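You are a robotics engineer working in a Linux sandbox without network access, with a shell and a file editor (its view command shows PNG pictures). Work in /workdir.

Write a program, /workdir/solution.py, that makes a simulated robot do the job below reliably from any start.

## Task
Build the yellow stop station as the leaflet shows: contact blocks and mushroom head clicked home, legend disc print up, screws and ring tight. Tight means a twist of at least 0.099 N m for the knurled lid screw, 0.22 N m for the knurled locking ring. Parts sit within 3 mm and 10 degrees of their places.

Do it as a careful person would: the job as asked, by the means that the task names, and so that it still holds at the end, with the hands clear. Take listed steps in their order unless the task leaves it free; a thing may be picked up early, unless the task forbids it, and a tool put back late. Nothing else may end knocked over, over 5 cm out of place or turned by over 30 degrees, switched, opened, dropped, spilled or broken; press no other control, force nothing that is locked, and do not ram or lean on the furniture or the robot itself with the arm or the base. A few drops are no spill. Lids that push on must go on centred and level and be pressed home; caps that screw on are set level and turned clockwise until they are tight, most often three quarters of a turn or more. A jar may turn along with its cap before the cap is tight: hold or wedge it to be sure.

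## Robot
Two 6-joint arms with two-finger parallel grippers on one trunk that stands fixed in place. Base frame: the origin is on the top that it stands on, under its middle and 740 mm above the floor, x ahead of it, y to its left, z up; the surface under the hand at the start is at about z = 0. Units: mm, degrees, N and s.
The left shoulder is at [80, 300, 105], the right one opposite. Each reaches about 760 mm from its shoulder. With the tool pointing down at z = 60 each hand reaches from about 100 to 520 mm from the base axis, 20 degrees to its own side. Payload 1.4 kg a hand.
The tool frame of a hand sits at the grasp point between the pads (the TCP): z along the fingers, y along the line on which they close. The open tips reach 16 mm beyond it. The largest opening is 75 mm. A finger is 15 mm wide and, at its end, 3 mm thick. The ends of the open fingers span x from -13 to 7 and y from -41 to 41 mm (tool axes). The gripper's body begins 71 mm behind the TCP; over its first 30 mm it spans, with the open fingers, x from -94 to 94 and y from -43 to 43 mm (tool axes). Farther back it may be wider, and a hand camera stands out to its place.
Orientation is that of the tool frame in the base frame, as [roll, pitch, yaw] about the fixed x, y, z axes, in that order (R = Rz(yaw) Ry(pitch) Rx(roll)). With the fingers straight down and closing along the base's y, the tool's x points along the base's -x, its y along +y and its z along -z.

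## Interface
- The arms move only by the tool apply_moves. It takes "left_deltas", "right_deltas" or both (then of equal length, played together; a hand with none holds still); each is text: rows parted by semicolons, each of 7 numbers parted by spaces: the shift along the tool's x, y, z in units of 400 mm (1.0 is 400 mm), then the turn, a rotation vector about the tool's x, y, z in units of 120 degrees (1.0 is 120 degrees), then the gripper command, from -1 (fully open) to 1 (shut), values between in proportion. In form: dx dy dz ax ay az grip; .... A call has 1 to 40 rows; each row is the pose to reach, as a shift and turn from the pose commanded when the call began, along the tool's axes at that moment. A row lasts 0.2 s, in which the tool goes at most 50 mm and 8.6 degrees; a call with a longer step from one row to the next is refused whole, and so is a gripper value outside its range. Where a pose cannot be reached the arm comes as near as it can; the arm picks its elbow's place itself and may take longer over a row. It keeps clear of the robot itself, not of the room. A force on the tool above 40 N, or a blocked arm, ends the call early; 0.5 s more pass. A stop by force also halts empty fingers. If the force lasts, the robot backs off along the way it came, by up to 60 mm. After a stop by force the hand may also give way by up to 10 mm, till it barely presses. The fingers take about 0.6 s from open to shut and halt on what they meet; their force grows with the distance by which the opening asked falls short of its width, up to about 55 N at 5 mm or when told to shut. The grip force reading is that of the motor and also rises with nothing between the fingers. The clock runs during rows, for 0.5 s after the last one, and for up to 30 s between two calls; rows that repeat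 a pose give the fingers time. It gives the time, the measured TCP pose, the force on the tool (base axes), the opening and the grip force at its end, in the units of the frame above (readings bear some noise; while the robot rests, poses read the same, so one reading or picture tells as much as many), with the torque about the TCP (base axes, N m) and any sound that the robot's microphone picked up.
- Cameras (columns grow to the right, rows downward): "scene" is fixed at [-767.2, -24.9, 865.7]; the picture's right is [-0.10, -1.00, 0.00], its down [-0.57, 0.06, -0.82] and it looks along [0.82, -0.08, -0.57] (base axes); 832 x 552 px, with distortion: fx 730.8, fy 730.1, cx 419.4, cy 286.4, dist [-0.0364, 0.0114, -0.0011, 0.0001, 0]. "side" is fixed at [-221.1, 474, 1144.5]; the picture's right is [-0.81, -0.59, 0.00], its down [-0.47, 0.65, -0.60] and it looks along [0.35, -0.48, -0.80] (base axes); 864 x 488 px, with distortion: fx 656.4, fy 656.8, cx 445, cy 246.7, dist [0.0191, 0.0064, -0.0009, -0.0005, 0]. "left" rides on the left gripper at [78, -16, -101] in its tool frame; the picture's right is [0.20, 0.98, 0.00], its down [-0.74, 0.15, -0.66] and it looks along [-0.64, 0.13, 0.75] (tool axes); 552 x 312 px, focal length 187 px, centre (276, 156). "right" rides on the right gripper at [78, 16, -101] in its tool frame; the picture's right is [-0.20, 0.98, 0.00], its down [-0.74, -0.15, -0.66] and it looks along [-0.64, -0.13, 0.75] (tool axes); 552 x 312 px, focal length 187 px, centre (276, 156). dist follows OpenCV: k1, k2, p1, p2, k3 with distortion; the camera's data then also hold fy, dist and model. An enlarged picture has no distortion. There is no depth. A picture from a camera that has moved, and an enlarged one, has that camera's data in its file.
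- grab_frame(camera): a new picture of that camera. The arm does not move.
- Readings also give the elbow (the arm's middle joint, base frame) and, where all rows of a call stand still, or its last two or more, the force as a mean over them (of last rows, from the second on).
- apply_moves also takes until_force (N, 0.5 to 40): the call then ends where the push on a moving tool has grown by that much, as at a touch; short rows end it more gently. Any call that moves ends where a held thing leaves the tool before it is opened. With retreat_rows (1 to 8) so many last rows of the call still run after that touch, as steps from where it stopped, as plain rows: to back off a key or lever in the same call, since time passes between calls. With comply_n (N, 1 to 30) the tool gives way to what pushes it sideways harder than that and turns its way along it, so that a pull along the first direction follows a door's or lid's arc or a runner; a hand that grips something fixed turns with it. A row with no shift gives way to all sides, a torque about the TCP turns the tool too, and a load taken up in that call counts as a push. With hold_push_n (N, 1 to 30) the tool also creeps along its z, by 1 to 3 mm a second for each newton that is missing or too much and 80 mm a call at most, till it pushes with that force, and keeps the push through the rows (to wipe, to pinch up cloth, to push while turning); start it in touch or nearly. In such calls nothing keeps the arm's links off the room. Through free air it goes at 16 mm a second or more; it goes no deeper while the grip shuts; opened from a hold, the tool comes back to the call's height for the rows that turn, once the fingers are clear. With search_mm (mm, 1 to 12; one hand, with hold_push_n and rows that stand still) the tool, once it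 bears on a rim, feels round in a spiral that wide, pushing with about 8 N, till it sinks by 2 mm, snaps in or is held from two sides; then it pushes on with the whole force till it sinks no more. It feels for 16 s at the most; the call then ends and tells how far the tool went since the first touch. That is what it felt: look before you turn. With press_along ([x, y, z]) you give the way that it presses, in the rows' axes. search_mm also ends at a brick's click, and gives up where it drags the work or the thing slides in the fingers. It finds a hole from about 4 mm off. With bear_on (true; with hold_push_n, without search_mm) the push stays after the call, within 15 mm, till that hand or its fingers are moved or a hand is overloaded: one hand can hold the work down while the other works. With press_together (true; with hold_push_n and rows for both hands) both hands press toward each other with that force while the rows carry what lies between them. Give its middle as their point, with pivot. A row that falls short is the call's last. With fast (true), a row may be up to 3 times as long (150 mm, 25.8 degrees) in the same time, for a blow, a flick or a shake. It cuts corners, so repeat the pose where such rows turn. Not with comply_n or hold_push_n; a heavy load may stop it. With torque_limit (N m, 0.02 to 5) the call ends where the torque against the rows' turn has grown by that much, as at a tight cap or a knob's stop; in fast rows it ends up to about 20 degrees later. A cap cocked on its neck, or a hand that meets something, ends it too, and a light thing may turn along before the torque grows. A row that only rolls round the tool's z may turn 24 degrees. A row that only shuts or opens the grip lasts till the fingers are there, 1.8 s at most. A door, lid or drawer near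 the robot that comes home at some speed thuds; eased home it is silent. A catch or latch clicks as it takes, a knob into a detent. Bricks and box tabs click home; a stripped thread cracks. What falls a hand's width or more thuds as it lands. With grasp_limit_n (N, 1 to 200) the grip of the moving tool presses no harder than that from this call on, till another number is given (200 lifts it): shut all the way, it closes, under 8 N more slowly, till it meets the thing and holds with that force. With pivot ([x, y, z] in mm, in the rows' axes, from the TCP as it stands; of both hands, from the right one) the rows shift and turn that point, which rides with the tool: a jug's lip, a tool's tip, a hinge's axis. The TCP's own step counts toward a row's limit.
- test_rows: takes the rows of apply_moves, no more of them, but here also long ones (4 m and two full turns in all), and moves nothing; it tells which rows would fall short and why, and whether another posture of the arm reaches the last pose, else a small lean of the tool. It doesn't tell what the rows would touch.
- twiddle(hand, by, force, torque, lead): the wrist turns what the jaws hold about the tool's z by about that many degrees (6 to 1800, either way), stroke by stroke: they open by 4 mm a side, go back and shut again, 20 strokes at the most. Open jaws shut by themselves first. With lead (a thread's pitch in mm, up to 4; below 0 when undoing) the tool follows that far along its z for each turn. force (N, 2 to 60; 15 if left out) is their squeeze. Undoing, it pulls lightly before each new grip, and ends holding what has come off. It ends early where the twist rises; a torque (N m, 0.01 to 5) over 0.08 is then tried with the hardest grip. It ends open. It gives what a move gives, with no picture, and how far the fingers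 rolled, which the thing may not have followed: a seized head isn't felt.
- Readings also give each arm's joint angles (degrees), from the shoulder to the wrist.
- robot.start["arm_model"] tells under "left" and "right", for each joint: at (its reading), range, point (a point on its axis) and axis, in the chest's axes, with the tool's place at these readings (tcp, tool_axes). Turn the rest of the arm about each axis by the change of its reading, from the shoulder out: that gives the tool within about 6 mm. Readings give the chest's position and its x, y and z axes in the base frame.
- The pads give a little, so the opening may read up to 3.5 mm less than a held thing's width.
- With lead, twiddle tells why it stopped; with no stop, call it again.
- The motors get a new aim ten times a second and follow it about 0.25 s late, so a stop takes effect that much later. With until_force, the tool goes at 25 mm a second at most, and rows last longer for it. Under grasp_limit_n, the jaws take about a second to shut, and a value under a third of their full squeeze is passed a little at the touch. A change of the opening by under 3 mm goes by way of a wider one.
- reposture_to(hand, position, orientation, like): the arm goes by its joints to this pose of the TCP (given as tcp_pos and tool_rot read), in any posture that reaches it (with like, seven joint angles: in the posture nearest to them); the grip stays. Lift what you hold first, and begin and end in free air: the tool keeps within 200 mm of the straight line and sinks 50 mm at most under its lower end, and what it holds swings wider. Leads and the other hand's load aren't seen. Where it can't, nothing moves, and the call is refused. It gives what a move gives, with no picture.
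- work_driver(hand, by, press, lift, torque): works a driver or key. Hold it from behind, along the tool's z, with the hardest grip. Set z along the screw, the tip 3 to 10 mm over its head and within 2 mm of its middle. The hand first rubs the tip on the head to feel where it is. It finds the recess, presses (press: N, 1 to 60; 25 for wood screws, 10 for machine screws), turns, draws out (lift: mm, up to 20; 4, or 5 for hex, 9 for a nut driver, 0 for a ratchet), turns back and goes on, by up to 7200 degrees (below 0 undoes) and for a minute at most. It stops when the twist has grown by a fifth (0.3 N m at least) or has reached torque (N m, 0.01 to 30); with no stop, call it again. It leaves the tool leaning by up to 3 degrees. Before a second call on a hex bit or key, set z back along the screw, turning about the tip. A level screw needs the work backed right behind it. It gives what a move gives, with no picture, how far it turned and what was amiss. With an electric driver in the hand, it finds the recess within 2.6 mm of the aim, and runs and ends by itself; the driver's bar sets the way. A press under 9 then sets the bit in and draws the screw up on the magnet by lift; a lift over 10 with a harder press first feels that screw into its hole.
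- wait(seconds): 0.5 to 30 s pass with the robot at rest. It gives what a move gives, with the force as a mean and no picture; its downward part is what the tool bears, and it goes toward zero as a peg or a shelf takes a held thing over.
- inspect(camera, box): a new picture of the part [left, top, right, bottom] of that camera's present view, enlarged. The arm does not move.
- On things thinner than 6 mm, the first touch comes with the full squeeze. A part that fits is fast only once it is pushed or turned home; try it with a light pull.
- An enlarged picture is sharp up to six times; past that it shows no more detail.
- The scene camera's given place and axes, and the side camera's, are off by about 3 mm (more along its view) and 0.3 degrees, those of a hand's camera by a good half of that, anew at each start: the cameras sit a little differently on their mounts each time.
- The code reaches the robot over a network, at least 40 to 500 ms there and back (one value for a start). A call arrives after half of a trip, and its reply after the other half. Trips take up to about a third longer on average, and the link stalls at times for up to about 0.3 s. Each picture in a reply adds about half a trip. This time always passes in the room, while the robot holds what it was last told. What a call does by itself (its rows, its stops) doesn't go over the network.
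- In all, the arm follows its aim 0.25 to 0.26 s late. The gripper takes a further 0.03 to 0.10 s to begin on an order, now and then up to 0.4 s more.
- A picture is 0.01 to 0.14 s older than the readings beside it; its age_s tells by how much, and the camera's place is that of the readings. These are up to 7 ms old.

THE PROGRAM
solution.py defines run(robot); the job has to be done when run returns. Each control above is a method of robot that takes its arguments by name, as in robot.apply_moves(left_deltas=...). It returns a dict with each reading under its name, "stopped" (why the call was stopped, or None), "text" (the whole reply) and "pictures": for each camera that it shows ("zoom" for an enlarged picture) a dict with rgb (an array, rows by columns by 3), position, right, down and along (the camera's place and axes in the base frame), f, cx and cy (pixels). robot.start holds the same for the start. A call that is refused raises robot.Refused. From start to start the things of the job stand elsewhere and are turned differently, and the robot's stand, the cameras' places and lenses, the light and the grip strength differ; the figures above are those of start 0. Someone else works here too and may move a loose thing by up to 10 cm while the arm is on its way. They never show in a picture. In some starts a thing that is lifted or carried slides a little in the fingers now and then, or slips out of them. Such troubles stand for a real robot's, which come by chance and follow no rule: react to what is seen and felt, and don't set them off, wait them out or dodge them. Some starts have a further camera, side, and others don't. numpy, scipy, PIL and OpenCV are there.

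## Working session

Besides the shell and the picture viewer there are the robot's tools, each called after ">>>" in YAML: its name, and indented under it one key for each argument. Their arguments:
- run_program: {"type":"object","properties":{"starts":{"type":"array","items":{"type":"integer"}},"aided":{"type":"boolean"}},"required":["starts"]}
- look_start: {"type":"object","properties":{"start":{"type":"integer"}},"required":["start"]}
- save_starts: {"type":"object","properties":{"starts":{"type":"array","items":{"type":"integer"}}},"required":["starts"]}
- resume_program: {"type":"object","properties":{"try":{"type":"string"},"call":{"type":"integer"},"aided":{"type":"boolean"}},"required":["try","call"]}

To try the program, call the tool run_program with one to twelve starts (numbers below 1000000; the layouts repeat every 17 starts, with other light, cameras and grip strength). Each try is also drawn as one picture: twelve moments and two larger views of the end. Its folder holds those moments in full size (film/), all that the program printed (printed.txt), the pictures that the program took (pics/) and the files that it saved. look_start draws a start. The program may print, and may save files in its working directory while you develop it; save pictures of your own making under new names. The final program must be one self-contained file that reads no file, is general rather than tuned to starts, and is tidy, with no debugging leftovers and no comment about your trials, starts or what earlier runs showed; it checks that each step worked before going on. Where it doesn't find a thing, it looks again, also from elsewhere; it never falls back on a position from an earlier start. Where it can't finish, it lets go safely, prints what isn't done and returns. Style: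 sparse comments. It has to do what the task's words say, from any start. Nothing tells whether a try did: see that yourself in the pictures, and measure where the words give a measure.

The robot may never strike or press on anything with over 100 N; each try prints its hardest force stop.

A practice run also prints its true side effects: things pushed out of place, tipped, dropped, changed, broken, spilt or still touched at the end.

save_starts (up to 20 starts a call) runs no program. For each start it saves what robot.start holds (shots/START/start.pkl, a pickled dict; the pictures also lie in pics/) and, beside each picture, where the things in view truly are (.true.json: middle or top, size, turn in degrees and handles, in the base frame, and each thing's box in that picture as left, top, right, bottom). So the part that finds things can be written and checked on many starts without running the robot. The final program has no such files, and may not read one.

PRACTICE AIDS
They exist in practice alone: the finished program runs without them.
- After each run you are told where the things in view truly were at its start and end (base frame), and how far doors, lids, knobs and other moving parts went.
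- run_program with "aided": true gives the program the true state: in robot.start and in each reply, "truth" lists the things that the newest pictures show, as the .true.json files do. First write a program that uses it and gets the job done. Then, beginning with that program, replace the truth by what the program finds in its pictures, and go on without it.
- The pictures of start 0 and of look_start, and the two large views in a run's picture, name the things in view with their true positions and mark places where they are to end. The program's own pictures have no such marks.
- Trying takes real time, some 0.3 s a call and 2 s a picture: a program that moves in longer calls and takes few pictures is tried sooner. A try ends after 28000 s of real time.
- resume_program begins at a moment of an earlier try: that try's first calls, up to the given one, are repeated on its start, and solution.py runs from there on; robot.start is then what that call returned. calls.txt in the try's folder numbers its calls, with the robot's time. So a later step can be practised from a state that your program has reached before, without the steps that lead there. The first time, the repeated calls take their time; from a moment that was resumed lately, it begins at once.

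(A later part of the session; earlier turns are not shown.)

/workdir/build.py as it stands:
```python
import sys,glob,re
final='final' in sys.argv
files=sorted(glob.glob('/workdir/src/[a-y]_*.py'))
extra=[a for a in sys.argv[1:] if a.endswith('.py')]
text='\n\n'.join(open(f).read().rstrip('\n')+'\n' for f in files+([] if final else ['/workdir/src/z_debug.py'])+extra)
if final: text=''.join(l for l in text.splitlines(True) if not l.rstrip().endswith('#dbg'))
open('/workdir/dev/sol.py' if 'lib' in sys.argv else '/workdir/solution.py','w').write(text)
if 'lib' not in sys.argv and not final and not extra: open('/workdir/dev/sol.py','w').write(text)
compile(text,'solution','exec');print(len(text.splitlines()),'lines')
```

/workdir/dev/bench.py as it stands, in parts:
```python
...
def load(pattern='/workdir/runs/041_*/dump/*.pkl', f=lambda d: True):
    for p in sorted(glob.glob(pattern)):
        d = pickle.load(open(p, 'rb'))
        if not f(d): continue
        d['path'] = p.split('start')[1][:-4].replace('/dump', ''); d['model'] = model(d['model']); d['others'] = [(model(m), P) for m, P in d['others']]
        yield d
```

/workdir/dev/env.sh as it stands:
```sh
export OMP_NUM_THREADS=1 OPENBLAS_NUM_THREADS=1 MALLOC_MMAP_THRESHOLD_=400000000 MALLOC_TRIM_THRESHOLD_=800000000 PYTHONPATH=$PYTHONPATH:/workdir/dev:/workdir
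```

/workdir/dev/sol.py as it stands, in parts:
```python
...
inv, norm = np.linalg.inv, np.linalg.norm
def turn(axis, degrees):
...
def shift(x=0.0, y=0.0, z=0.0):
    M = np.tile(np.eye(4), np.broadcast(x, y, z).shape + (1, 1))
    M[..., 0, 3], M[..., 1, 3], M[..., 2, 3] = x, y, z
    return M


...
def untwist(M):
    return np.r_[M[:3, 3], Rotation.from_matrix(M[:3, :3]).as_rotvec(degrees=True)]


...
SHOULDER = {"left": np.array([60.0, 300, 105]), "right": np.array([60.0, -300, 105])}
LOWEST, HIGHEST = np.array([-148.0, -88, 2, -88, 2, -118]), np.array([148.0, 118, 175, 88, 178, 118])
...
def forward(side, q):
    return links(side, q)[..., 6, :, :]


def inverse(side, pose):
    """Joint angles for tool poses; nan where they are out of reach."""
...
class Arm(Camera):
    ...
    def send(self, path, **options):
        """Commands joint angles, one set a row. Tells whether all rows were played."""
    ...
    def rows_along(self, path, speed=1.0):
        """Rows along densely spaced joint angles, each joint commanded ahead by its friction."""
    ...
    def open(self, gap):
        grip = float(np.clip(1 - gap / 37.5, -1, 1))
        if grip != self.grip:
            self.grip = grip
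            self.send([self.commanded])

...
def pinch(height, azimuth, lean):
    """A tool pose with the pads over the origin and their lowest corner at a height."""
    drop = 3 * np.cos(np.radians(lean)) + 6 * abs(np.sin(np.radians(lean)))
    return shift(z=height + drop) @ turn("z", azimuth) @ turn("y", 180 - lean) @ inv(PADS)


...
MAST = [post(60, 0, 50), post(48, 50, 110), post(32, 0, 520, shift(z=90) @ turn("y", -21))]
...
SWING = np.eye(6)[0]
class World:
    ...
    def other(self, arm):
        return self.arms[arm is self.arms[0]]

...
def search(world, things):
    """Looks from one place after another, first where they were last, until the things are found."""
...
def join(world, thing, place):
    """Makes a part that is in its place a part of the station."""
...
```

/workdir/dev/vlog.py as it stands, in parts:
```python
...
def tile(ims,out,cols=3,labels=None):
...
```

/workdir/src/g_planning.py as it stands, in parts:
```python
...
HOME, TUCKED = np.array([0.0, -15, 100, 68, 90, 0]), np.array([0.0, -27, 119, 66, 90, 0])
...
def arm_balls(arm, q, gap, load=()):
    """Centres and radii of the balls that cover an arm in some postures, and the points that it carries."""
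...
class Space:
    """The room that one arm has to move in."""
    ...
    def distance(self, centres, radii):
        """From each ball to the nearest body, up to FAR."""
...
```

>>> run_program:
  starts: [2006,2007,2008,2009,2010,2011,2012,2013]

```text
start 2006: the program ran to its end; ended at 726 s after 466 calls; force stops 0; side effects: none; picture: runs/042_start2006/film.png
truly, at the start (base frame, mm): stop station base middle [303.0, -132.0, 24.0], turned -140.0 degrees; cable grommet middle [180.0, -248.0, 10.0], turned 58.0 degrees; cable grommet middle [343.0, 2.0, 10.0], turned 125.0 degrees; stop station lid middle [305.0, -316.0, 30.0], turned -141.0 degrees; legend disc middle [547.0, -170.0, 31.0], turned -50.0 degrees; contact block middle [188.0, 37.0, 22.0], turned -18.0 degrees; contact block middle [244.0, -24.0, 22.0], turned -46.0 degrees; contact block middle [137.0, -93.0, 22.0], turned 30.0 degrees; knurled lid screw middle [114.0, -204.0, 8.0], turned 25.0 degrees; knurled lid screw middle [487.0, -312.0, 8.0], turned 166.0 degrees; knurled locking ring middle [393.0, -243.0, 5.0], turned 101.0 degrees; mushroom head middle [104.0, 41.0, 11.0], turned -49.0 degrees; screw holder middle [519.0, -135.0, 18.0], turned -50.0 degrees; stop station leaflet middle [525.0, 63.0, 133.0], turned -45.0 degrees
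truly, at the end (base frame, mm): stop station base middle [303.0, -132.0, 24.0], turned -140.0 degrees; cable grommet middle [276.0, -154.0, 32.0], turned -141.0 degrees; cable grommet middle [331.0, -109.0, 32.0], turned 40.0 degrees; stop station lid middle [303.0, -132.0, 73.0], turned -141.0 degrees; legend disc middle [547.0, -170.0, 31.0], turned -50.0 degrees; contact block middle [316.0, -121.0, 35.0], turned 40.0 degrees; contact block middle [290.0, -142.0, 35.0], turned 40.0 degrees; knurled lid screw middle [114.0, -204.0, 8.0], turned 25.0 degrees; knurled lid screw middle [487.0, -312.0, 8.0], turned 166.0 degrees; knurled locking ring middle [393.0, -243.0, 5.0], turned 101.0 degrees; mushroom head middle [104.0, 41.0, 11.0], turned -49.0 degrees; stop station leaflet middle [525.0, 63.0, 133.0], turned -45.0 degrees; screw holder middle [519.0, -135.0, 18.0], turned -50.0 degrees
the hand doesn't get to the grommet; trying again
the hand doesn't get to the screw; trying again
the hand doesn't get to the screw; trying again
the hand doesn't get to the screw; trying again
the hand doesn't get to the screw; trying again
the screw was not grasped; trying again
the screw has been moved; trying again
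the arm was stopped on its way; trying again
the arm was stopped on its way; trying again
the arm was stopped on its way; giving up
Not done the arm was stopped on its way 6

start 2007: the program ran to its end; ended at 1200 s after 659 calls; force stops 0; side effects: none; picture: runs/042_start2007/film.png
truly, at the start (base frame, mm): stop station base middle [392.0, -185.0, 24.0], turned -45.0 degrees; cable grommet middle [581.0, -196.0, 10.0], turned 150.0 degrees; cable grommet middle [208.0, -38.0, 10.0], turned 84.0 degrees; stop station lid middle [525.0, -410.0, 30.0], turned -124.0 degrees; legend disc middle [599.0, -309.0, 31.0], turned -46.0 degrees; contact block middle [513.0, -127.0, 22.0], turned -154.0 degrees; contact block middle [324.0, -86.0, 22.0], turned -11.0 degrees; contact block middle [281.0, -386.0, 22.0], turned -140.0 degrees; knurled lid screw middle [604.0, -508.0, 8.0], turned 141.0 degrees; knurled lid screw middle [442.0, -325.0, 8.0], turned -145.0 degrees; knurled locking ring middle [234.0, -251.0, 5.0], turned -129.0 degrees; mushroom head middle [138.0, -163.0, 11.0], turned 139.0 degrees; screw holder middle [568.0, -277.0, 18.0], turned -46.0 degrees; stop station leaflet middle [546.0, 38.0, 133.0], turned -45.0 degrees
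truly, at the end (base frame, mm): stop station base middle [392.0, -185.0, 24.0], turned -45.0 degrees; cable grommet middle [416.0, -211.0, 32.0], turned 135.0 degrees; cable grommet middle [366.0, -160.0, 32.0], turned -45.0 degrees; stop station lid middle [392.0, -186.0, 73.0], turned -46.0 degrees; legend disc middle [391.0, -186.0, 78.0], turned -40.0 degrees; contact block middle [380.0, -173.0, 35.0], turned 134.0 degrees; contact block middle [392.0, -185.0, 35.0], turned -45.0 degrees; contact block middle [404.0, -197.0, 35.0], turned 135.0 degrees; knurled lid screw middle [353.0, -184.0, 67.0], turned 106.0 degrees; knurled lid screw middle [431.0, -186.0, 67.0], turned 93.0 degrees; knurled locking ring middle [392.0, -186.0, 84.0], turned -124.0 degrees; mushroom head middle [392.0, -186.0, 104.0], turned -66.0 degrees; screw holder middle [568.0, -277.0, 18.0], turned -46.0 degrees; stop station leaflet middle [546.0, 38.0, 133.0], turned -45.0 degrees
the mushroom head is not where it should be; trying again

start 2008: the program ran to its end; ended at 1183 s after 590 calls; force stops 0; side effects: none; picture: runs/042_start2008/film.png
truly, at the start (base frame, mm): stop station base middle [330.0, -224.0, 24.0], turned -124.0 degrees; cable grommet middle [426.0, -382.0, 10.0], turned -119.0 degrees; cable grommet middle [281.0, -94.0, 10.0], turned -173.0 degrees; stop station lid middle [202.0, -393.0, 30.0], turned -73.0 degrees; legend disc middle [576.0, -313.0, 31.0], turned -31.0 degrees; contact block middle [217.0, -32.0, 22.0], turned -173.0 degrees; contact block middle [113.0, -76.0, 22.0], turned -55.0 degrees; contact block middle [183.0, -122.0, 22.0], turned -115.0 degrees; knurled lid screw middle [240.0, -154.0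, 8.0], turned 156.0 degrees; knurled lid screw middle [453.0, -477.0, 8.0], turned 23.0 degrees; knurled locking ring middle [617.0, -460.0, 5.0], turned -3.0 degrees; mushroom head middle [157.0, -244.0, 11.0], turned -30.0 degrees; stop station leaflet middle [471.0, 21.0, 133.0], turned -41.0 degrees
truly, at the end (base frame, mm): stop station base middle [329.0, -224.0, 24.0], turned -124.0 degrees; cable grommet middle [310.0, -254.0, 32.0], turned -124.0 degrees; cable grommet middle [349.0, -195.0, 32.0], turned -124.0 degrees; stop station lid middle [329.0, -224.0, 73.0], turned 55.0 degrees; legend disc middle [329.0, -224.0, 78.0], turned -73.0 degrees; contact block middle [339.0, -210.0, 35.0], turned -124.0 degrees; contact block middle [329.0, -224.0, 35.0], turned -124.0 degrees; contact block middle [320.0, -238.0, 35.0], turned -124.0 degrees; knurled lid screw middle [336.0, -263.0, 67.0], turned 60.0 degrees; knurled lid screw middle [323.0, -186.0, 67.0], turned 72.0 degrees; knurled locking ring middle [329.0, -224.0, 84.0], turned 0.0 degrees; mushroom head middle [330.0, -225.0, 104.0], turned 115.0 degrees; stop station leaflet middle [471.0, 21.0, 133.0], turned -41.0 degrees; screw holder middle [539.0, -290.0, 18.0], turned -30.0 degrees

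start 2009: the program ran to its end; ended at 879 s after 457 calls; force stops 0; side effects: none; picture: runs/042_start2009/film.png
truly, at the start (base frame, mm): stop station base middle [380.0, -214.0, 24.0], turned 47.0 degrees; cable grommet middle [440.0, -133.0, 10.0], turned -3.0 degrees; cable grommet middle [239.0, -36.0, 10.0], turned 127.0 degrees; stop station lid middle [459.0, -444.0, 30.0], turned 30.0 degrees; legend disc middle [576.0, -224.0, 31.0], turned -57.0 degrees; contact block middle [323.0, 17.0, 22.0], turned -90.0 degrees; contact block middle [230.0, -163.0, 22.0], turned 19.0 degrees; contact block middle [291.0, -38.0, 22.0], turned 157.0 degrees; knurled lid screw middle [443.0, -54.0, 8.0], turned 10.0 degrees; knurled lid screw middle [303.0, -128.0, 8.0], turned -99.0 degrees; knurled locking ring middle [608.0, -407.0, 5.0], turned 108.0 degrees; mushroom head middle [70.0, -77.0, 11.0], turned -7.0 degrees; screw holder middle [551.0, -186.0, 18.0], turned -57.0 degrees; stop station leaflet middle [563.0, 18.0, 133.0], turned -46.0 degrees
truly, at the end (base frame, mm): stop station base middle [380.0, -214.0, 24.0], turned 47.0 degrees; cable grommet middle [405.0, -188.0, 32.0], turned 47.0 degrees; cable grommet middle [355.0, -240.0, 32.0], turned 46.0 degrees; stop station lid middle [380.0, -214.0, 73.0], turned 47.0 degrees; legend disc middle [609.0, -202.0, 16.0], turned -53.0 degrees; contact block middle [392.0, -201.0, 35.0], turned -133.0 degrees; contact block middle [380.0, -214.0, 35.0], turned 47.0 degrees; contact block middle [368.0, -226.0, 35.0], turned -133.0 degrees; knurled lid screw middle [380.0, -253.0, 67.0], turned 55.0 degrees; knurled lid screw middle [379.0, -175.0, 67.0], turned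 74.0 degrees; knurled locking ring middle [608.0, -407.0, 5.0], turned 108.0 degrees; mushroom head middle [70.0, -77.0, 11.0], turned -7.0 degrees; screw holder middle [551.0, -186.0, 18.0], turned -57.0 degrees; stop station leaflet middle [563.0, 18.0, 133.0], turned -46.0 degrees
the legend disc slipped out of the fingers; trying again
no grasp brings the legend disc to its place; trying again
no grasp brings the legend disc to its place; trying again
no grasp brings the legend disc to its place; trying again
no grasp brings the legend disc to its place; trying again
no grasp brings the legend disc to its place; trying again
no grasp brings the legend disc to its place; trying again
no grasp brings the legend disc to its place; trying again
no grasp brings the legend disc to its place; giving up
Not done no grasp brings the legend disc to its place 8

start 2010: the program ran to its end; ended at 1024 s after 595 calls; force stops 0; side effects: none; picture: runs/042_start2010/film.png
truly, at the start (base frame, mm): stop station base middle [367.0, -121.0, 24.0], turned -129.0 degrees; cable grommet middle [190.0, 2.0, 10.0], turned 159.0 degrees; cable grommet middle [182.0, -50.0, 10.0], turned 105.0 degrees; stop station lid middle [224.0, -216.0, 30.0], turned 15.0 degrees; legend disc middle [590.0, -229.0, 31.0], turned -26.0 degrees; contact block middle [87.0, 70.0, 22.0], turned -44.0 degrees; contact block middle [264.0, -42.0, 22.0], turned 40.0 degrees; contact block middle [384.0, -244.0, 22.0], turned -48.0 degrees; knurled lid screw middle [319.0, -476.0, 8.0], turned 154.0 degrees; knurled lid screw middle [408.0, -357.0, 8.0], turned -87.0 degrees; knurled locking ring middle [537.0, -454.0, 5.0], turned 114.0 degrees; mushroom head middle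 [266.0, 26.0, 11.0], turned -131.0 degrees; screw holder middle [549.0, -209.0, 18.0], turned -26.0 degrees; stop station leaflet middle [520.0, 67.0, 133.0], turned -44.0 degrees
truly, at the end (base frame, mm): stop station base middle [367.0, -121.0, 24.0], turned -129.0 degrees; cable grommet middle [345.0, -148.0, 32.0], turned -129.0 degrees; cable grommet middle [390.0, -93.0, 32.0], turned 51.0 degrees; stop station lid middle [367.0, -121.0, 73.0], turned 51.0 degrees; legend disc middle [367.0, -121.0, 78.0], turned 15.0 degrees; contact block middle [378.0, -108.0, 35.0], turned -129.0 degrees; contact block middle [367.0, -121.0, 35.0], turned 51.0 degrees; contact block middle [357.0, -134.0, 35.0], turned 51.0 degrees; knurled lid screw middle [371.0, -160.0, 67.0], turned 75.0 degrees; knurled lid screw middle [364.0, -82.0, 67.0], turned 110.0 degrees; knurled locking ring middle [367.0, -121.0, 84.0], turned 141.0 degrees; mushroom head middle [367.0, -121.0, 104.0], turned -168.0 degrees; stop station leaflet middle [520.0, 67.0, 133.0], turned -44.0 degrees; screw holder middle [549.0, -209.0, 18.0], turned -26.0 degrees

start 2011: the program ran to its end; ended at 1221 s after 650 calls; force stops 0; side effects: none; picture: runs/042_start2011/film.png
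truly, at the start (base frame, mm): stop station base middle [369.0, -103.0, 24.0], turned 18.0 degrees; cable grommet middle [267.0, -332.0, 10.0], turned -17.0 degrees; cable grommet middle [50.0, -81.0, 10.0], turned 106.0 degrees; stop station lid middle [342.0, -461.0, 30.0], turned -66.0 degrees; legend disc middle [600.0, -345.0, 31.0], turned -70.0 degrees; contact block middle [249.0, -194.0, 22.0], turned -146.0 degrees; contact block middle [211.0, -81.0, 22.0], turned 135.0 degrees; contact block middle [372.0, -286.0, 22.0], turned -13.0 degrees; knurled lid screw middle [461.0, -515.0, 8.0], turned -41.0 degrees; knurled lid screw middle [460.0, -216.0, 8.0], turned 156.0 degrees; knurled locking ring middle [574.0, -495.0, 5.0], turned 13.0 degrees; mushroom head middle [223.0, 45.0, 11.0], turned -158.0 degrees; stop station leaflet middle [570.0, 11.0, 133.0], turned -42.0 degrees
truly, at the end (base frame, mm): stop station base middle [370.0, -104.0, 24.0], turned 18.0 degrees; cable grommet middle [336.0, -114.0, 32.0], turned 18.0 degrees; cable grommet middle [403.0, -93.0, 32.0], turned -162.0 degrees; stop station lid middle [369.0, -104.0, 73.0], turned 18.0 degrees; legend disc middle [369.0, -104.0, 78.0], turned -20.0 degrees; contact block middle [353.0, -109.0, 35.0], turned -162.0 degrees; contact block middle [370.0, -104.0, 35.0], turned 18.0 degrees; contact block middle [386.0, -98.0, 35.0], turned 18.0 degrees; knurled lid screw middle [351.0, -138.0, 67.0], turned 101.0 degrees; knurled lid screw middle [388.0, -69.0, 67.0], turned 61.0 degrees; knurled locking ring middle [369.0, -104.0, 84.0], turned 52.0 degrees; mushroom head middle [369.0, -103.0, 104.0], turned 177.0 degrees; screw holder middle [584.0, -302.0, 18.0], turned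 -70.0 degrees; stop station leaflet middle [570.0, 11.0, 133.0], turned -42.0 degrees

start 2012: the program ran to its end; ended at 475 s after 324 calls; force stops 0; side effects: none; picture: runs/042_start2012/film.png
truly, at the start (base frame, mm): stop station base middle [282.0, -148.0, 24.0], turned -47.0 degrees; cable grommet middle [426.0, -131.0, 10.0], turned -138.0 degrees; cable grommet middle [73.0, 40.0, 10.0], turned -117.0 degrees; stop station lid middle [370.0, -382.0, 30.0], turned 141.0 degrees; legend disc middle [489.0, -288.0, 31.0], turned -54.0 degrees; contact block middle [140.0, -12.0, 22.0], turned 168.0 degrees; contact block middle [126.0, -217.0, 22.0], turned -128.0 degrees; contact block middle [168.0, -300.0, 22.0], turned -10.0 degrees; knurled lid screw middle [565.0, -245.0, 8.0], turned -116.0 degrees; knurled lid screw middle [655.0, -213.0, 8.0], turned 44.0 degrees; knurled locking ring middle [288.0, -296.0, 5.0], turned -63.0 degrees; mushroom head middle [104.0, -117.0, 11.0], turned -147.0 degrees; screw holder middle [462.0, -252.0, 18.0], turned -54.0 degrees; stop station leaflet middle [493.0, 14.0, 133.0], turned -46.0 degrees
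truly, at the end (base frame, mm): stop station base middle [282.0, -148.0, 24.0], turned -47.0 degrees; cable grommet middle [426.0, -131.0, 10.0], turned -138.0 degrees; cable grommet middle [73.0, 40.0, 10.0], turned -117.0 degrees; stop station lid middle [370.0, -382.0, 30.0], turned 141.0 degrees; legend disc middle [489.0, -288.0, 31.0], turned -54.0 degrees; contact block middle [140.0, -12.0, 22.0], turned 168.0 degrees; contact block middle [126.0, -217.0, 22.0], turned -128.0 degrees; contact block middle [270.0, -136.0, 35.0], turned 133.0 degrees; knurled lid screw middle [565.0, -245.0, 8.0], turned -116.0 degrees; knurled lid screw middle [655.0, -213.0, 8.0], turned 44.0 degrees; knurled locking ring middle [288.0, -296.0, 5.0], turned -63.0 degrees; mushroom head middle [104.0, -117.0, 11.0], turned -147.0 degrees; screw holder middle [462.0, -252.0, 18.0], turned -54.0 degrees; stop station leaflet middle [493.0, 14.0, 133.0], turned -46.0 degrees
there is no free way for the arm; trying again
there is no free way for the arm; trying again
there is no free way for the arm; trying again
there is no free way for the arm; trying again
there is no free way for the arm; trying again
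the hand doesn't get to the green block; trying again
the hand doesn't get to the green block; trying again
the hand doesn't get to the green block; trying again
the hand doesn't get to the green block; trying again
the hand doesn't get to the green block; trying again
the hand doesn't get to the green block; trying again
the hand doesn't get to the green block; trying again
the hand doesn't get to the green block; trying again
the hand doesn't get to the green block; giving up
Not done the hand doesn't get to the green block 1

start 2013: the program ran to its end; ended at 1193 s after 591 calls; force stops 0; side effects: none; picture: runs/042_start2013/film.png
truly, at the start (base frame, mm): stop station base middle [329.0, -306.0, 24.0], turned 177.0 degrees; cable grommet middle [365.0, -156.0, 10.0], turned -105.0 degrees; cable grommet middle [433.0, -88.0, 10.0], turned 9.0 degrees; stop station lid middle [403.0, -493.0, 30.0], turned -110.0 degrees; legend disc middle [606.0, -383.0, 31.0], turned -24.0 degrees; contact block middle [495.0, -258.0, 22.0], turned -38.0 degrees; contact block middle [294.0, -139.0, 22.0], turned -64.0 degrees; contact block middle [140.0, -3.0, 22.0], turned 143.0 degrees; knurled lid screw middle [561.0, -231.0, 8.0], turned 151.0 degrees; knurled lid screw middle [510.0, -154.0, 8.0], turned 109.0 degrees; knurled locking ring middle [535.0, -467.0, 5.0], turned -167.0 degrees; mushroom head middle [285.0, -59.0, 11.0], turned -49.0 degrees; screw holder middle [565.0, -365.0, 18.0], turned -24.0 degrees; stop station leaflet middle [582.0, -1.0, 133.0], turned -45.0 degrees
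truly, at the end (base frame, mm): stop station base middle [329.0, -307.0, 24.0], turned 177.0 degrees; cable grommet middle [364.0, -309.0, 32.0], turned 177.0 degrees; cable grommet middle [294.0, -305.0, 32.0], turned -3.0 degrees; stop station lid middle [329.0, -307.0, 73.0], turned -4.0 degrees; legend disc middle [329.0, -307.0, 78.0], turned -12.0 degrees; contact block middle [312.0, -306.0, 35.0], turned -3.0 degrees; contact block middle [329.0, -307.0, 35.0], turned 177.0 degrees; contact block middle [346.0, -308.0, 35.0], turned -3.0 degrees; knurled lid screw middle [299.0, -332.0, 67.0], turned 46.0 degrees; knurled lid screw middle [358.0, -282.0, 67.0], turned 70.0 degrees; knurled locking ring middle [329.0, -307.0, 84.0], turned -153.0 degrees; mushroom head middle [329.0, -307.0, 104.0], turned -99.0 degrees; screw holder middle [565.0, -365.0, 18.0], turned -24.0 degrees; stop station leaflet middle [582.0, -1.0, 133.0], turned -45.0 degrees
```

```bash
cd /workdir; grep -v "^    rec\|  fit\|best_of" runs/042_start2006/log.txt | grep -A200 "DONE lid" | cut -c1-230 | awk '!(/STOP/ && s++%4)' | head -60; echo; grep -B12 -m1 "TROUBLE" runs/042_start2006/log.txt | cut -c1-230
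```

```text
CHECKPOINT 283 DONE lid t=450
  plan screw [ 123.73 -210.45    7.7 ] right total 13.6 via table lean -12 w 15.4 0 None tilt -0.00 up [-1.  0. -0.] 
  STOP right 464.9 None ["right hand out of reach, approached as far as the arm can: row 3 (row 3: the arm would meet the robot's body; short by 7.0 mm and 0.0 degrees)"] [-1.2, 0.1, 0.1]
  STOP right 470.3 None ["right hand out of reach, approached as far as the arm can: row 2 (row 2: the arm would meet the robot's body; short by 8.0 mm and 1.0 degrees)"] [-0.6, 0.6, 1.3]
  table 3 29.22482863791874
  at grasp [-1.24 12.08  5.49]
  at grasp [2.56 5.74 4.93]
  at grasp [2.57 5.65 5.19]
  STOP right 474.4 None ["right hand out of reach, approached as far as the arm can: row 1 (row 1: the arm would meet the robot's body; short by 4.0 mm and 1.0 degrees)"] [0.0, 2.9, 0.6]
TROUBLE the hand doesn't get to the screw t=474
  plan screw [ 123.3  -216.38    6.19] right total 18.2 via table lean -25 w 15.4 0 None tilt 0.00 up [-1. -0. -0.] 
  STOP right 493.0 None ["right hand out of reach, approached as far as the arm can: row 1 (row 1: the arm would meet the robot's body; short by 12.0 mm and 1.0 degrees)"] [0.1, 2.0, 1.6]
  table 3 25.91962089106591
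  at grasp [0.79 4.77 4.43]
  at grasp [2.51 2.56 3.75]
  STOP right 498.1 None ["right hand out of reach, approached as far as the arm can: row 2 (row 2: the arm would meet the robot's body; short by 10.0 mm and 2.0 degrees)"] [0.2, 0.7, 2.1]
  at grasp [1.93 2.27 4.  ]
TROUBLE the hand doesn't get to the screw t=499
  plan screw [ 124.18 -218.4     5.05] right total 17.8 via table lean -25 w 15.4 0 None tilt 0.00 up [-1. -0.  0.] 
  STOP right 517.9 None ["right hand out of reach, approached as far as the arm can: row 2 (row 2: the arm would meet the robot's body; short by 11.0 mm and 2.0 degrees)"] [0.4, 1.8, 2.2]
  table 3 17.794443630201584
  at grasp [1.77 4.91 3.44]
  STOP right 523.6 None ["right hand out of reach, approached as far as the arm can: row 2 (row 2: the arm would meet the robot's body; short by 9.0 mm and 2.0 degrees)"] [1.0, 1.1, 0.8]
  at grasp [3.35 3.19 3.58]
  at grasp [3.34 3.24 3.76]
TROUBLE the hand doesn't get to the screw t=526
  plan screw [ 123.7  -217.73    4.15] right total 18.0 via table lean -25 w 15.4 0 None tilt 0.00 up [-1. -0.  0.] 
  STOP right 544.6 None ["right hand out of reach, approached as far as the arm can: row 2 (row 2: the arm would meet the robot's body; short by 10.0 mm and 2.0 degrees)"] [2.7, 1.9, 0.0]
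  table 3 17.330751339924284
  at grasp [3.13 2.16 4.44]
  STOP right 550.0 None ["right hand out of reach, approached as far as the arm can: row 2 (row 2: the arm would meet the robot's body; short by 10.0 mm and 2.0 degrees)"] [2.0, 2.4, 0.7]
  at grasp [3.12 2.16 4.7 ]
  at grasp [3.11 2.16 4.94]
TROUBLE the hand doesn't get to the screw t=552
  plan screw [ 122.74 -216.96    3.48] right total 18.6 via table lean -0 w 3.4 4.0 None tilt -0.00 up [-1.    0.    0.01] 
  table 3 6.161334228471807
  STOP right 579.0 None ["right hand out of reach, approached as far as the arm can: row 2 (row 2: the arm would meet the robot's body; short by 6.0 mm and 2.0 degrees)"] [-0.9, 1.5, 0.9]
  at grasp [-0.22  2.19  1.35]
  at grasp [1.87 0.28 0.9 ]
  at grasp [ 1.2  -0.93  0.89]
  shut 0.0 3.4 42.3
TROUBLE the screw was not grasped t=584
  plan screw [ 126.01 -219.05   -3.55] right total 32.7 via table lean -35 w 15.4 0 (15, 6) tilt -0.04 up [-1.   -0.04 -0.01] askew
TROUBLE the screw has been moved t=616
  plan screw [ 121.87 -209.6     7.67] left total 19.8 via table lean 46 w 15.4 0 None tilt 0.00 up [-1.  0. -0.] 
  plan screw [ 121.79 -209.27    7.67] left total 16.3 via table lean 46 w 15.4 0 None tilt 0.00 up [-1.  0. -0.] 
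TROUBLE the arm was stopped on its way t=668
  plan screw [ 117.21 -215.4     7.68] left total 19.8 via table lean 46 w 15.4 0 None tilt 0.00 up [-1.  0.  0.] 
  STOP left 697.0 None ["left hand out of reach, approached as far as the arm can: row 12 (row 12: the arm would meet the robot's body; short by 6.0 mm and 3.0 degrees)"] [0.2, 0.0, 1.7]
TROUBLE the arm was stopped on its way t=697
  plan screw [ 122.79 -215.44    7.67] left total 15.3 via table lean 32 w 15.4 0 None tilt -0.00 up [-1. -0. -0.] 
TROUBLE the arm was stopped on its way t=716
END 6 t=726 cpu 177 rss 222

  fit092 right grommet ok s=0.78 z=2.1 len=104 [ 0.59  1.48  0.42 -0.07  0.13  0.09]  
  STOP right 294.6 None ["right hand out of reach, approached as far as the arm can: row 2 (row 2: the arm would meet the robot's body; short by 8.0 mm and 1.0 degrees)"] [4.2, -0.3, 4.1]
  fit093 right grommet ok s=0.78 z=0.7 len=104 [-0.02  0.24  0.17  0.04  0.01  0.07]  
  STOP right 296.2 None ["right hand out of reach, approached as far as the arm can: row 1 (row 1: the arm would meet the robot's body; short by 3.0 mm and 2.0 degrees)"] [3.9, -0.9, 4.2]
  fit094 right grommet ok s=0.77 z=0.3 len=107 [ 0.    0.1   0.11  0.   -0.01  0.01]  
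  STOP right 297.9 None ["right hand out of reach, approached as far as the arm can: row 2 (row 2: the arm would meet the robot's body; short by 9.0 mm and 1.0 degrees)"] [3.3, -0.5, 4.8]
  at grasp [ 3.99 -1.58 15.57]
  STOP right 298.8 None ["right hand out of reach, approached as far as the arm can: row 1 (row 1: the arm would meet the robot's body; short by 12.0 mm and 2.0 degrees)"] [3.8, -0.3, 4.4]
  at grasp [ 3.97 -1.6  15.58]
  STOP right 299.7 None ["right hand out of reach, approached as far as the arm can: row 1 (row 1: the arm would meet the robot's body; short by 12.0 mm and 2.0 degrees)"] [4.1, -0.1, 3.1]
  at grasp [ 3.96 -1.62 15.58]
  STOP right 300.6 None ["right hand out of reach, approached as far as the arm can: row 1 (row 1: the arm would meet the robot's body; short by 14.0 mm and 2.0 degrees)"] [4.0, -0.3, 3.9]
TROUBLE the hand doesn't get to the grommet t=301
```

```bash
cd /workdir; grep -v "^    rec\|  fit\|best_of" runs/042_start2012/log.txt | cut -c1-230 | awk '!(/STOP/ && s++%4)' | head -70
```

```text
START 2012 layout 6 ['scene']
  leaflet [481.18  22.98 -45.66] [1.25]
SURVEY 6 [ 2. -3.  0.] t=83 n=70 base 0/0 lid 1/0 lege 1/0 mush 0/0 red  1/0 red  2/0 gree 1/0 scre 0/0 scre 2/0 grom 1/0 grom 1/0 ring 1/0 hold 1/1 leaf 11/0
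CHECKPOINT 70 survey t=83
  plan red block [ 166.94 -298.37   -0.  ] right total 16.5 via table lean -35 w 11.6 4.0 None tilt -0.00 up [-0.  0.  1.] 
TROUBLE there is no free way for the arm t=83
  plan red block [ 166.8  -298.34   -0.  ] right total 18.2 via table lean -35 w 11.6 4.0 None tilt -0.00 up [-0.  0.  1.] 
TROUBLE there is no free way for the arm t=83
  plan red block [ 166.8  -298.34   -0.  ] right total 18.2 via table lean -35 w 11.6 4.0 None tilt -0.00 up [-0.  0.  1.] 
TROUBLE there is no free way for the arm t=83
  plan red block [ 166.8  -298.34   -0.  ] right total 17.1 via table lean -35 w 11.6 4.0 None tilt -0.00 up [-0.  0.  1.] 
TROUBLE there is no free way for the arm t=83
  plan red block [ 166.8  -298.34   -0.  ] right total 19.3 via table lean -35 w 11.6 4.0 None tilt -0.00 up [-0.  0.  1.] 
TROUBLE there is no free way for the arm t=83
  plan red block [ 166.8  -298.34   -0.  ] right total 19.1 via table lean -40 w 33.6 4.0 None tilt -0.00 up [-0.  0.  1.] 
  at grasp [-0.54  0.37  0.61]
  shut 32.6 33.6 56.7
  target table [ 216. -248.    0.] up [0. 0. 1.] 10.8 rest 9.4
  plan red block [ 215.23 -246.81   -0.01] right total 6.6 direct lean -0 w 33.6 0 None tilt 0.00 up [-0.  0.  1.] 
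  at grasp [ 0.74 -0.    0.3 ]
  shut 32.6 33.6 57.3
  target 0 4.5
  miss [-0.33  1.22  8.91  0.37  0.04  0.09]
  miss [0.75 0.2  9.37 0.24 0.02 0.09]
  SOUND right 236.7 ['heard: snap']
  press 14 F [-0.44, 0.03, 13.42] z 55.0 ['heard: snap']
  lowered 0 [-0.01  0.15  0.03 -0.1   0.32  0.15] True
CHECKPOINT 140 DONE red block t=243
  plan green block [ 123.56 -214.55    0.  ] left total 12.3 via table lean 40 w 33.6 0 None tilt 0.00 up [ 0. -0.  1.] 
  plan green block [ 123.58 -214.6     0.  ] left total 9.0 direct lean 32 w 33.6 0.4 None tilt 0.00 up [ 0. -0.  1.] 
  STOP left 296.3 None ["left hand out of reach, approached as far as the arm can: row 4 (row 4: the arm would meet the robot's body; short by 5.0 mm and 0.0 degrees)"] [1.1, 1.4, 1.5]
  STOP left 302.5 None ["left hand out of reach, approached as far as the arm can: row 1 (row 1: the arm would meet the robot's body; short by 5.0 mm and 1.0 degrees)"] [0.0, -0.1, 1.2]
  at grasp [ 1.72  2.33 20.19]
  at grasp [ 1.53  2.42 20.11]
  at grasp [ 1.3   2.42 20.32]
TROUBLE the hand doesn't get to the green block t=306
  plan green block [ 123.06 -214.16    0.1 ] left total 9.5 direct lean 32 w 33.6 0 None tilt 0.00 up [-0. -0.  1.] 
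  STOP left 320.2 None ["left hand out of reach, approached as far as the arm can: row 3 (row 3: the arm would meet the robot's body; short by 4.0 mm and 0.0 degrees)"] [0.5, -0.4, 2.7]
  STOP left 326.3 None ["left hand out of reach, approached as far as the arm can: row 1 (row 1: the arm would meet the robot's body; short by 7.0 mm and 1.0 degrees)"] [0.5, 0.4, 1.5]
  at grasp [ 1.96  4.43 20.3 ]
  at grasp [ 1.69  4.62 20.12]
  at grasp [ 1.56  4.62 20.03]
TROUBLE the hand doesn't get to the green block t=330
  plan green block [ 123.   -214.11    0.12] left total 10.3 direct lean 32 w 33.6 0 None tilt 0.00 up [-0. -0.  1.] 
  STOP left 338.2 None ["left hand out of reach, approached as far as the arm can: row 3 (row 3: the arm would meet the robot's body; short by 5.0 mm and 0.0 degrees)"] [1.2, -1.2, 1.2]
  STOP left 344.6 None ["left hand out of reach, approached as far as the arm can: row 1 (row 1: the arm would meet the robot's body; short by 5.0 mm and 1.0 degrees)"] [0.9, 1.1, 1.0]
  at grasp [ 3.17  4.87 15.68]
  at grasp [ 2.98  4.96 15.59]
  at grasp [ 2.95  4.96 15.5 ]
TROUBLE the hand doesn't get to the green block t=348
  plan green block [ 122.97 -214.08    0.13] left total 10.5 direct lean 32 w 33.6 0.4 None tilt 0.00 up [-0. -0.  1.] 
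  STOP left 356.8 None ["left hand out of reach, approached as far as the arm can: row 4 (row 4: the arm would meet the robot's body; short by 6.0 mm and 1.0 degrees)"] [0.5, 3.3, -0.1]
  STOP left 363.5 None ["left hand out of reach, approached as far as the arm can: row 1 (row 1: the arm would meet the robot's body; short by 7.0 mm and 0.0 degrees)"] [0.3, 3.4, 0.3]
  at grasp [ 0.24  5.62 14.93]
  at grasp [ 0.19  5.61 14.94]
  at grasp [ 0.07  5.51 14.95]
TROUBLE the hand doesn't get to the green block t=367
  plan green block [ 122.93 -214.04    0.14] left total 11.7 direct lean 32 w 33.6 0.4 None tilt 0.00 up [-0. -0.  1.] 
  STOP left 375.8 None ["left hand out of reach, approached as far as the arm can: row 4 (row 4: the arm would meet the robot's body; short by 4.0 mm and 0.0 degrees)"] [0.6, 0.4, 1.0]
  STOP left 382.0 None ["left hand out of reach, approached as far as the arm can: row 1 (row 1: the arm would meet the robot's body; short by 6.0 mm and 1.0 degrees)"] [0.3, 1.5, 0.0]
  at grasp [ 2.07  2.54 16.32]
  at grasp [ 1.98  2.53 16.24]
  at grasp [ 1.95  2.53 16.25]
TROUBLE the hand doesn't get to the green block t=385
  plan green block [ 122.95 -214.03    0.15] left total 11.0 direct lean 32 w 33.6 0 None tilt 0.00 up [-0. -0.  1.] 
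  STOP left 394.6 None ["left hand out of reach, approached as far as the arm can: row 3 (row 3: the arm would meet the robot's body; short by 4.0 mm and 0.0 degrees)"] [0.1, 1.9, 0.5]
  STOP left 401.6 None ["left hand out of reach, approached as far as the arm can: row 1 (row 1: the arm would meet the robot's body; short by 6.0 mm and 1.0 degrees)"] [0.4, 0.4, 2.0]
  at grasp [ 2.43  2.97 20.94]
  at grasp [ 2.25  2.96 20.85]
  at grasp [ 2.13  2.96 20.76]
```

```bash
cd /workdir; . dev/env.sh; cat > dev/x28.py <<'E'
def run(robot):
    import time
    side = 'right'; w = World(robot); arm = w.arms[0]
    def test(poses):
        rows = [np.r_[untwist(inv(arm.command) @ M) / np.repeat([400, 120], 3), -1] for M in poses]
        t = time.time(); r = robot.test_rows(**{side + '_deltas': ";".join(" ".join(f"{v:.6f}" for v in row) for row in rows)}); print('%.2f' % (time.time() - t), {k: v for k, v in r.items() if k != 'text' and k != 'pictures'}); print(r['text'])
    P = shift(123, -210) @ pinch(1, 55, -12)
    test([shift(z=z) @ P for z in (150, 100, 80, 60, 40, 30, 20, 10, 0)])
    test([P])
    test([shift(z=150) @ P, P, shift(300, -300) @ pinch(100, 0, 0), shift(170, -300) @ pinch(10, 0, 10), shift(300, -300) @ pinch(100, 0, 0)])
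E
python3 build.py dev/x28.py
```

```text
2241 lines
```

>>> run_program:
  starts: [0]

```text
start 0: the program ran to its end; ended at 1 s after 3 calls; force stops 0; side effects: none; picture: runs/043_start0/film.png
truly, at the start (base frame, mm): stop station base middle [303.0, -132.0, 24.0], turned -140.0 degrees; cable grommet middle [180.0, -248.0, 10.0], turned 58.0 degrees; cable grommet middle [343.0, 2.0, 10.0], turned 125.0 degrees; stop station lid middle [305.0, -316.0, 30.0], turned -141.0 degrees; legend disc middle [547.0, -170.0, 31.0], turned -50.0 degrees; contact block middle [188.0, 37.0, 22.0], turned -18.0 degrees; contact block middle [244.0, -24.0, 22.0], turned -46.0 degrees; contact block middle [137.0, -93.0, 22.0], turned 30.0 degrees; knurled lid screw middle [114.0, -204.0, 8.0], turned 25.0 degrees; knurled lid screw middle [487.0, -312.0, 8.0], turned 166.0 degrees; knurled locking ring middle [393.0, -243.0, 5.0], turned 101.0 degrees; mushroom head middle [104.0, 41.0, 11.0], turned -49.0 degrees; screw holder middle [519.0, -135.0, 18.0], turned -50.0 degrees; stop station leaflet middle [525.0, 63.0, 133.0], turned -45.0 degrees
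truly, at the end (base frame, mm): stop station base middle [303.0, -132.0, 24.0], turned -140.0 degrees; cable grommet middle [180.0, -248.0, 10.0], turned 58.0 degrees; cable grommet middle [343.0, 2.0, 10.0], turned 125.0 degrees; stop station lid middle [305.0, -316.0, 30.0], turned -141.0 degrees; legend disc middle [547.0, -170.0, 31.0], turned -50.0 degrees; contact block middle [188.0, 37.0, 22.0], turned -18.0 degrees; contact block middle [244.0, -24.0, 22.0], turned -46.0 degrees; contact block middle [137.0, -93.0, 22.0], turned 30.0 degrees; knurled lid screw middle [114.0, -204.0, 8.0], turned 25.0 degrees; knurled lid screw middle [487.0, -312.0, 8.0], turned 166.0 degrees; knurled locking ring middle [393.0, -243.0, 5.0], turned 101.0 degrees; mushroom head middle [104.0, 41.0, 11.0], turned -49.0 degrees; screw holder middle [519.0, -135.0, 18.0], turned -50.0 degrees; stop station leaflet middle [525.0, 63.0, 133.0], turned -45.0 degrees
0.33 {'stopped': None, 'right hand would fall short': 'row 1, 5, 6, 7, 8, 9 (row 1: joint 4 at its end (1 is at the shoulder); short by 94.0 mm and 18.0 degrees; no clear posture reaches the last pose from here; it does with the tool turned by [-15.0, -2.0, 2.0] degrees about the base axes)'}
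right hand would fall short: row 1, 5, 6, 7, 8, 9 (row 1: joint 4 at its end (1 is at the shoulder); short by 94.0 mm and 18.0 degrees; no clear posture reaches the last pose from here; it does with the tool turned by [-15.0, -2.0, 2.0] degrees about the base axes)
0.20 {'stopped': None, 'right hand would fall short': "row 1 (row 1: the arm would meet the robot's body; short by 66.0 mm and 12.0 degrees; no clear posture reaches the last pose from here; it does with the tool turned by [-15.0, -2.0, 2.0] degrees about the base axes)"}
right hand would fall short: row 1 (row 1: the arm would meet the robot's body; short by 66.0 mm and 12.0 degrees; no clear posture reaches the last pose from here; it does with the tool turned by [-15.0, -2.0, 2.0] degrees about the base axes)
0.40 {'stopped': None, 'right hand would fall short': 'row 1, 2, 3, 4, 5 (row 1: joint 4 at its end (1 is at the shoulder); short by 94.0 mm and 18.0 degrees; another posture of the arm reaches the last pose)'}
right hand would fall short: row 1, 2, 3, 4, 5 (row 1: joint 4 at its end (1 is at the shoulder); short by 94.0 mm and 18.0 degrees; another posture of the arm reaches the last pose)
```

```bash
cd /workdir; . dev/env.sh; cat > dev/x28.py <<'E'
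def run(robot):
    import time
    w = World(robot); rng = np.random.default_rng(1); out = []
    for arm in w.arms:
        s = np.sign(SHOULDER[arm.name][1])
        for g in (TUCKED, TUCKED + 30 * s * SWING): arm.send(arm.rows_along(np.linspace(arm.joints, g, 40)))
        arm.open(40)
    t0 = time.time()
    for n in range(1800):
        arm = w.arms[n % 3 == 2]; side = arm.name; s = np.sign(SHOULDER[side][1]); space = Space(w, arm)
        while True:
            x, y = rng.uniform(-30, 270), -s * rng.uniform(-480, 330)
            az = np.degrees(np.arctan2(y - SHOULDER[side][1], x - 60))
            P = shift(x, y) @ pinch(rng.uniform(0, 60), az, rng.uniform(-42, 58)) @ turn('z', rng.normal() * 50) @ turn('x', rng.normal() * 8)
            q = inverse(side, P)
            if np.isnan(q).any() or (q < LOWEST + 2).any() or (q > HIGHEST - 2).any() or q[2] < 20: continue
            c, r = arm_balls(arm, q[None], 40); own = (norm(c[:, 11:, None] - c[:, None, :4], axis=3) - r[11:, None] - r[:4]).min()
            room = space.distance(c[0, 2:], r[2:] + 20).min() + 20
            if -45 < min(own, room) < 35 and (c[0, 2:, 2] - r[2:]).min() > -8: break
        home = HOME + q[0] * SWING
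        path = np.r_[np.linspace(arm.commanded, home, 7)[1:], home + np.r_[np.linspace(0.08, 0.6, 9), np.linspace(0.6, 1, 26)[1:]][:, None] * (q - home)]
        rows = [np.r_[untwist(inv(arm.command) @ M) / np.repeat([400, 120], 3), arm.grip] for M in forward(side, path)]
        try: text = robot.test_rows(**{side + '_deltas': ";".join(" ".join(f"{v:.6f}" for v in row) for row in rows)})['text']
        except robot.Refused as e: text = 'refused ' + str(e)
        out.append((side, path, text, w.other(arm).joints))
        if n % 50 == 0: pickle.dump(out, open('self.pkl', 'wb'))
        if time.time() - t0 > 900: break
    pickle.dump(out, open('self.pkl', 'wb')); print(len(out))
E
python3 build.py dev/x28.py
```

```text
2259 lines
```

>>> run_program:
  starts: [0]

```text
start 0: the program ran to its end; ended at 314 s after 1806 calls; force stops 0; side effects: none; picture: runs/044_start0/film.png
truly, at the start (base frame, mm): stop station base middle [303.0, -132.0, 24.0], turned -140.0 degrees; cable grommet middle [180.0, -248.0, 10.0], turned 58.0 degrees; cable grommet middle [343.0, 2.0, 10.0], turned 125.0 degrees; stop station lid middle [305.0, -316.0, 30.0], turned -141.0 degrees; legend disc middle [547.0, -170.0, 31.0], turned -50.0 degrees; contact block middle [188.0, 37.0, 22.0], turned -18.0 degrees; contact block middle [244.0, -24.0, 22.0], turned -46.0 degrees; contact block middle [137.0, -93.0, 22.0], turned 30.0 degrees; knurled lid screw middle [114.0, -204.0, 8.0], turned 25.0 degrees; knurled lid screw middle [487.0, -312.0, 8.0], turned 166.0 degrees; knurled locking ring middle [393.0, -243.0, 5.0], turned 101.0 degrees; mushroom head middle [104.0, 41.0, 11.0], turned -49.0 degrees; screw holder middle [519.0, -135.0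, 18.0], turned -50.0 degrees; stop station leaflet middle [525.0, 63.0, 133.0], turned -45.0 degrees
truly, at the end (base frame, mm): stop station base middle [303.0, -132.0, 24.0], turned -140.0 degrees; cable grommet middle [180.0, -248.0, 10.0], turned 58.0 degrees; cable grommet middle [343.0, 2.0, 10.0], turned 125.0 degrees; stop station lid middle [305.0, -316.0, 30.0], turned -141.0 degrees; legend disc middle [547.0, -170.0, 31.0], turned -50.0 degrees; contact block middle [188.0, 37.0, 22.0], turned -18.0 degrees; contact block middle [244.0, -24.0, 22.0], turned -46.0 degrees; contact block middle [137.0, -93.0, 22.0], turned 30.0 degrees; knurled lid screw middle [114.0, -204.0, 8.0], turned 25.0 degrees; knurled lid screw middle [487.0, -312.0, 8.0], turned 166.0 degrees; knurled locking ring middle [393.0, -243.0, 5.0], turned 101.0 degrees; mushroom head middle [104.0, 41.0, 11.0], turned -49.0 degrees; screw holder middle [519.0, -135.0, 18.0], turned -50.0 degrees; stop station leaflet middle [525.0, 63.0, 133.0], turned -45.0 degrees
1800
```

```bash
cd /workdir; . dev/env.sh; python3 build.py lib >/dev/null; cat > dev/selfd.py <<'E'
from sol import *
import pickle, collections
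out = pickle.load(open('/workdir/runs/044_start0/self.pkl', 'rb'))
kinds = collections.Counter(); hits, frees = [], []
for side, path, text, other in out:
    m = re.search(r'row (\d+): ([^;]*); short by ([\d.]+) mm and ([\d.]+)', text)
    flip = np.array([-1, 1, 1, 1, -1, -1]) if side == 'left' else 1
    P = path * flip + ([0, 0, 0, 0, 180, 0] if side == 'left' else np.zeros(6))
    if not m: kinds[text[:40]] += 1; frees += [(side, q) for q in P[-12::4]] + [(side, P[-1])]; continue
    k = int(m[1]) - 1; kinds[m[2], k > 6] += 1
    if 'body' in m[2] and k > 6:
        step = norm((forward(side, path[k]) - forward(side, path[k - 1]))[:3, 3])
        hits.append((side, P[k - 1], P[k], min(float(m[3]) / step, 1), step))
if __name__ == '__main__':
    print(kinds); print(len(hits), len(frees), np.percentile([h[3] for h in hits], [5, 25, 50, 75, 95]), np.percentile([h[4] for h in hits], [5, 50, 95]))
    class Fake: name = 'right'; stand = slice(0, 3); belief = type('B', (), dict(mean=np.zeros(3))); errors = staticmethod(lambda q: 0)
    c, r = arm_balls(Fake, np.array([h[2] for h in hits]), 40)
    oc, orr = arm_balls(type('F', (Fake,), dict(name='left')), (TUCKED + 30 * SWING)[None], 40)
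    own = norm(c[:, 11:, None] - c[:, None, :4], axis=3) - r[11:, None] - r[:4]
    oth = norm(c[:, 2:, None] - oc[:, None], axis=3) - r[2:, None] - orr
    sp = Space.__new__(Space); poses, sp.half, sp.corner, sp.ball = (np.array(col) for col in zip(*MAST)); sp.centres, sp.axes = poses[:, :3, 3], poses[:, :3, :3]
    mast = sp.distance(c[:, 2:].reshape(-1, 3), np.tile(r[2:], len(c)) + 80).reshape(len(c), -1) + 80
    groups = collections.defaultdict(list)
    for i in range(len(c)):
        v = [own[i].min(), oth[i].min(), mast[i].min()]; g = int(np.argmin(v))
        a = np.unravel_index([own, oth, mast][g][i].argmin(), [own, oth, mast][g][i].shape)
        groups[('own', 'other', 'mast')[g], min(int(a[0]) + (11 if g == 0 else 2), 24), int(a[-1]) if g < 2 else 0].append(v[g])
    for k in sorted(groups): print(k, len(groups[k]), np.percentile(groups[k], [0, 25, 50, 75, 100]).round())
E
python3 dev/selfd.py
```

```text
Counter({("the arm would meet the robot's body", True): 888, 'every row is in reach': 642, ("the arm would meet the robot's body", False): 215, ('the arm would meet the other arm', True): 47, ('joint 6 at its end (1 is at the shoulder)', True): 6, ('joint 4, 6 at its end (1 is at the shoulder)', True): 1, ("the arm can't take that pose from this posture", True): 1})
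888 2568 [0.44 0.87 1.   1.   1.  ] [ 2.66  3.89 18.48]
('mast', 7, 0) 1 [30. 30. 30. 30. 30.]
('mast', 8, 0) 4 [ 5.  8. 11. 16. 23.]
('mast', 9, 0) 2 [-23. -21. -19. -17. -15.]
('mast', 10, 0) 3 [-10.   8.  27.  34.  41.]
('mast', 12, 0) 92 [-50. -22. -18. -14.  32.]
('mast', 14, 0) 4 [-35. -32. -28. -25. -24.]
('mast', 15, 0) 1 [16. 16. 16. 16. 16.]
('mast', 16, 0) 3 [ 3.  7. 12. 19. 27.]
('mast', 17, 0) 31 [-25. -13.  -8.  -4.  29.]
('mast', 20, 0) 2 [-18.  -9.   0.   9.  19.]
('mast', 23, 0) 3 [-15. -14. -13. -10.  -8.]
('mast', 24, 0) 161 [-21. -15. -12. -10.  26.]
('other', 10, 2) 1 [16. 16. 16. 16. 16.]
('other', 10, 3) 5 [ 2. 10. 11. 20. 20.]
('other', 10, 12) 1 [41. 41. 41. 41. 41.]
('other', 12, 2) 1 [32. 32. 32. 32. 32.]
('other', 16, 1) 1 [44. 44. 44. 44. 44.]
('other', 16, 2) 2 [14. 21. 27. 34. 40.]
('other', 17, 1) 2 [21. 26. 30. 35. 40.]
('other', 17, 2) 4 [ 4.  6. 13. 23. 32.]
('other', 24, 1) 7 [12. 16. 21. 34. 50.]
('other', 24, 2) 2 [10. 12. 15. 17. 19.]
('own', 11, 1) 8 [-18. -15. -13. -12.  13.]
('own', 12, 1) 298 [-20. -11.  -7.  -2.  35.]
('own', 12, 2) 123 [-23.  -8.  -2.   2.  41.]
('own', 13, 1) 2 [-10.  -8.  -5.  -3.  -1.]
('own', 14, 1) 2 [-8. -7. -6. -5. -3.]
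('own', 18, 1) 3 [ 8. 12. 16. 25. 34.]
('own', 21, 1) 31 [-11.  -8.  -6.  -4.  20.]
('own', 23, 1) 11 [-14.  -8.  -7.  -5.   4.]
('own', 24, 1) 77 [-10.  -5.  -3.  18.  50.]
```

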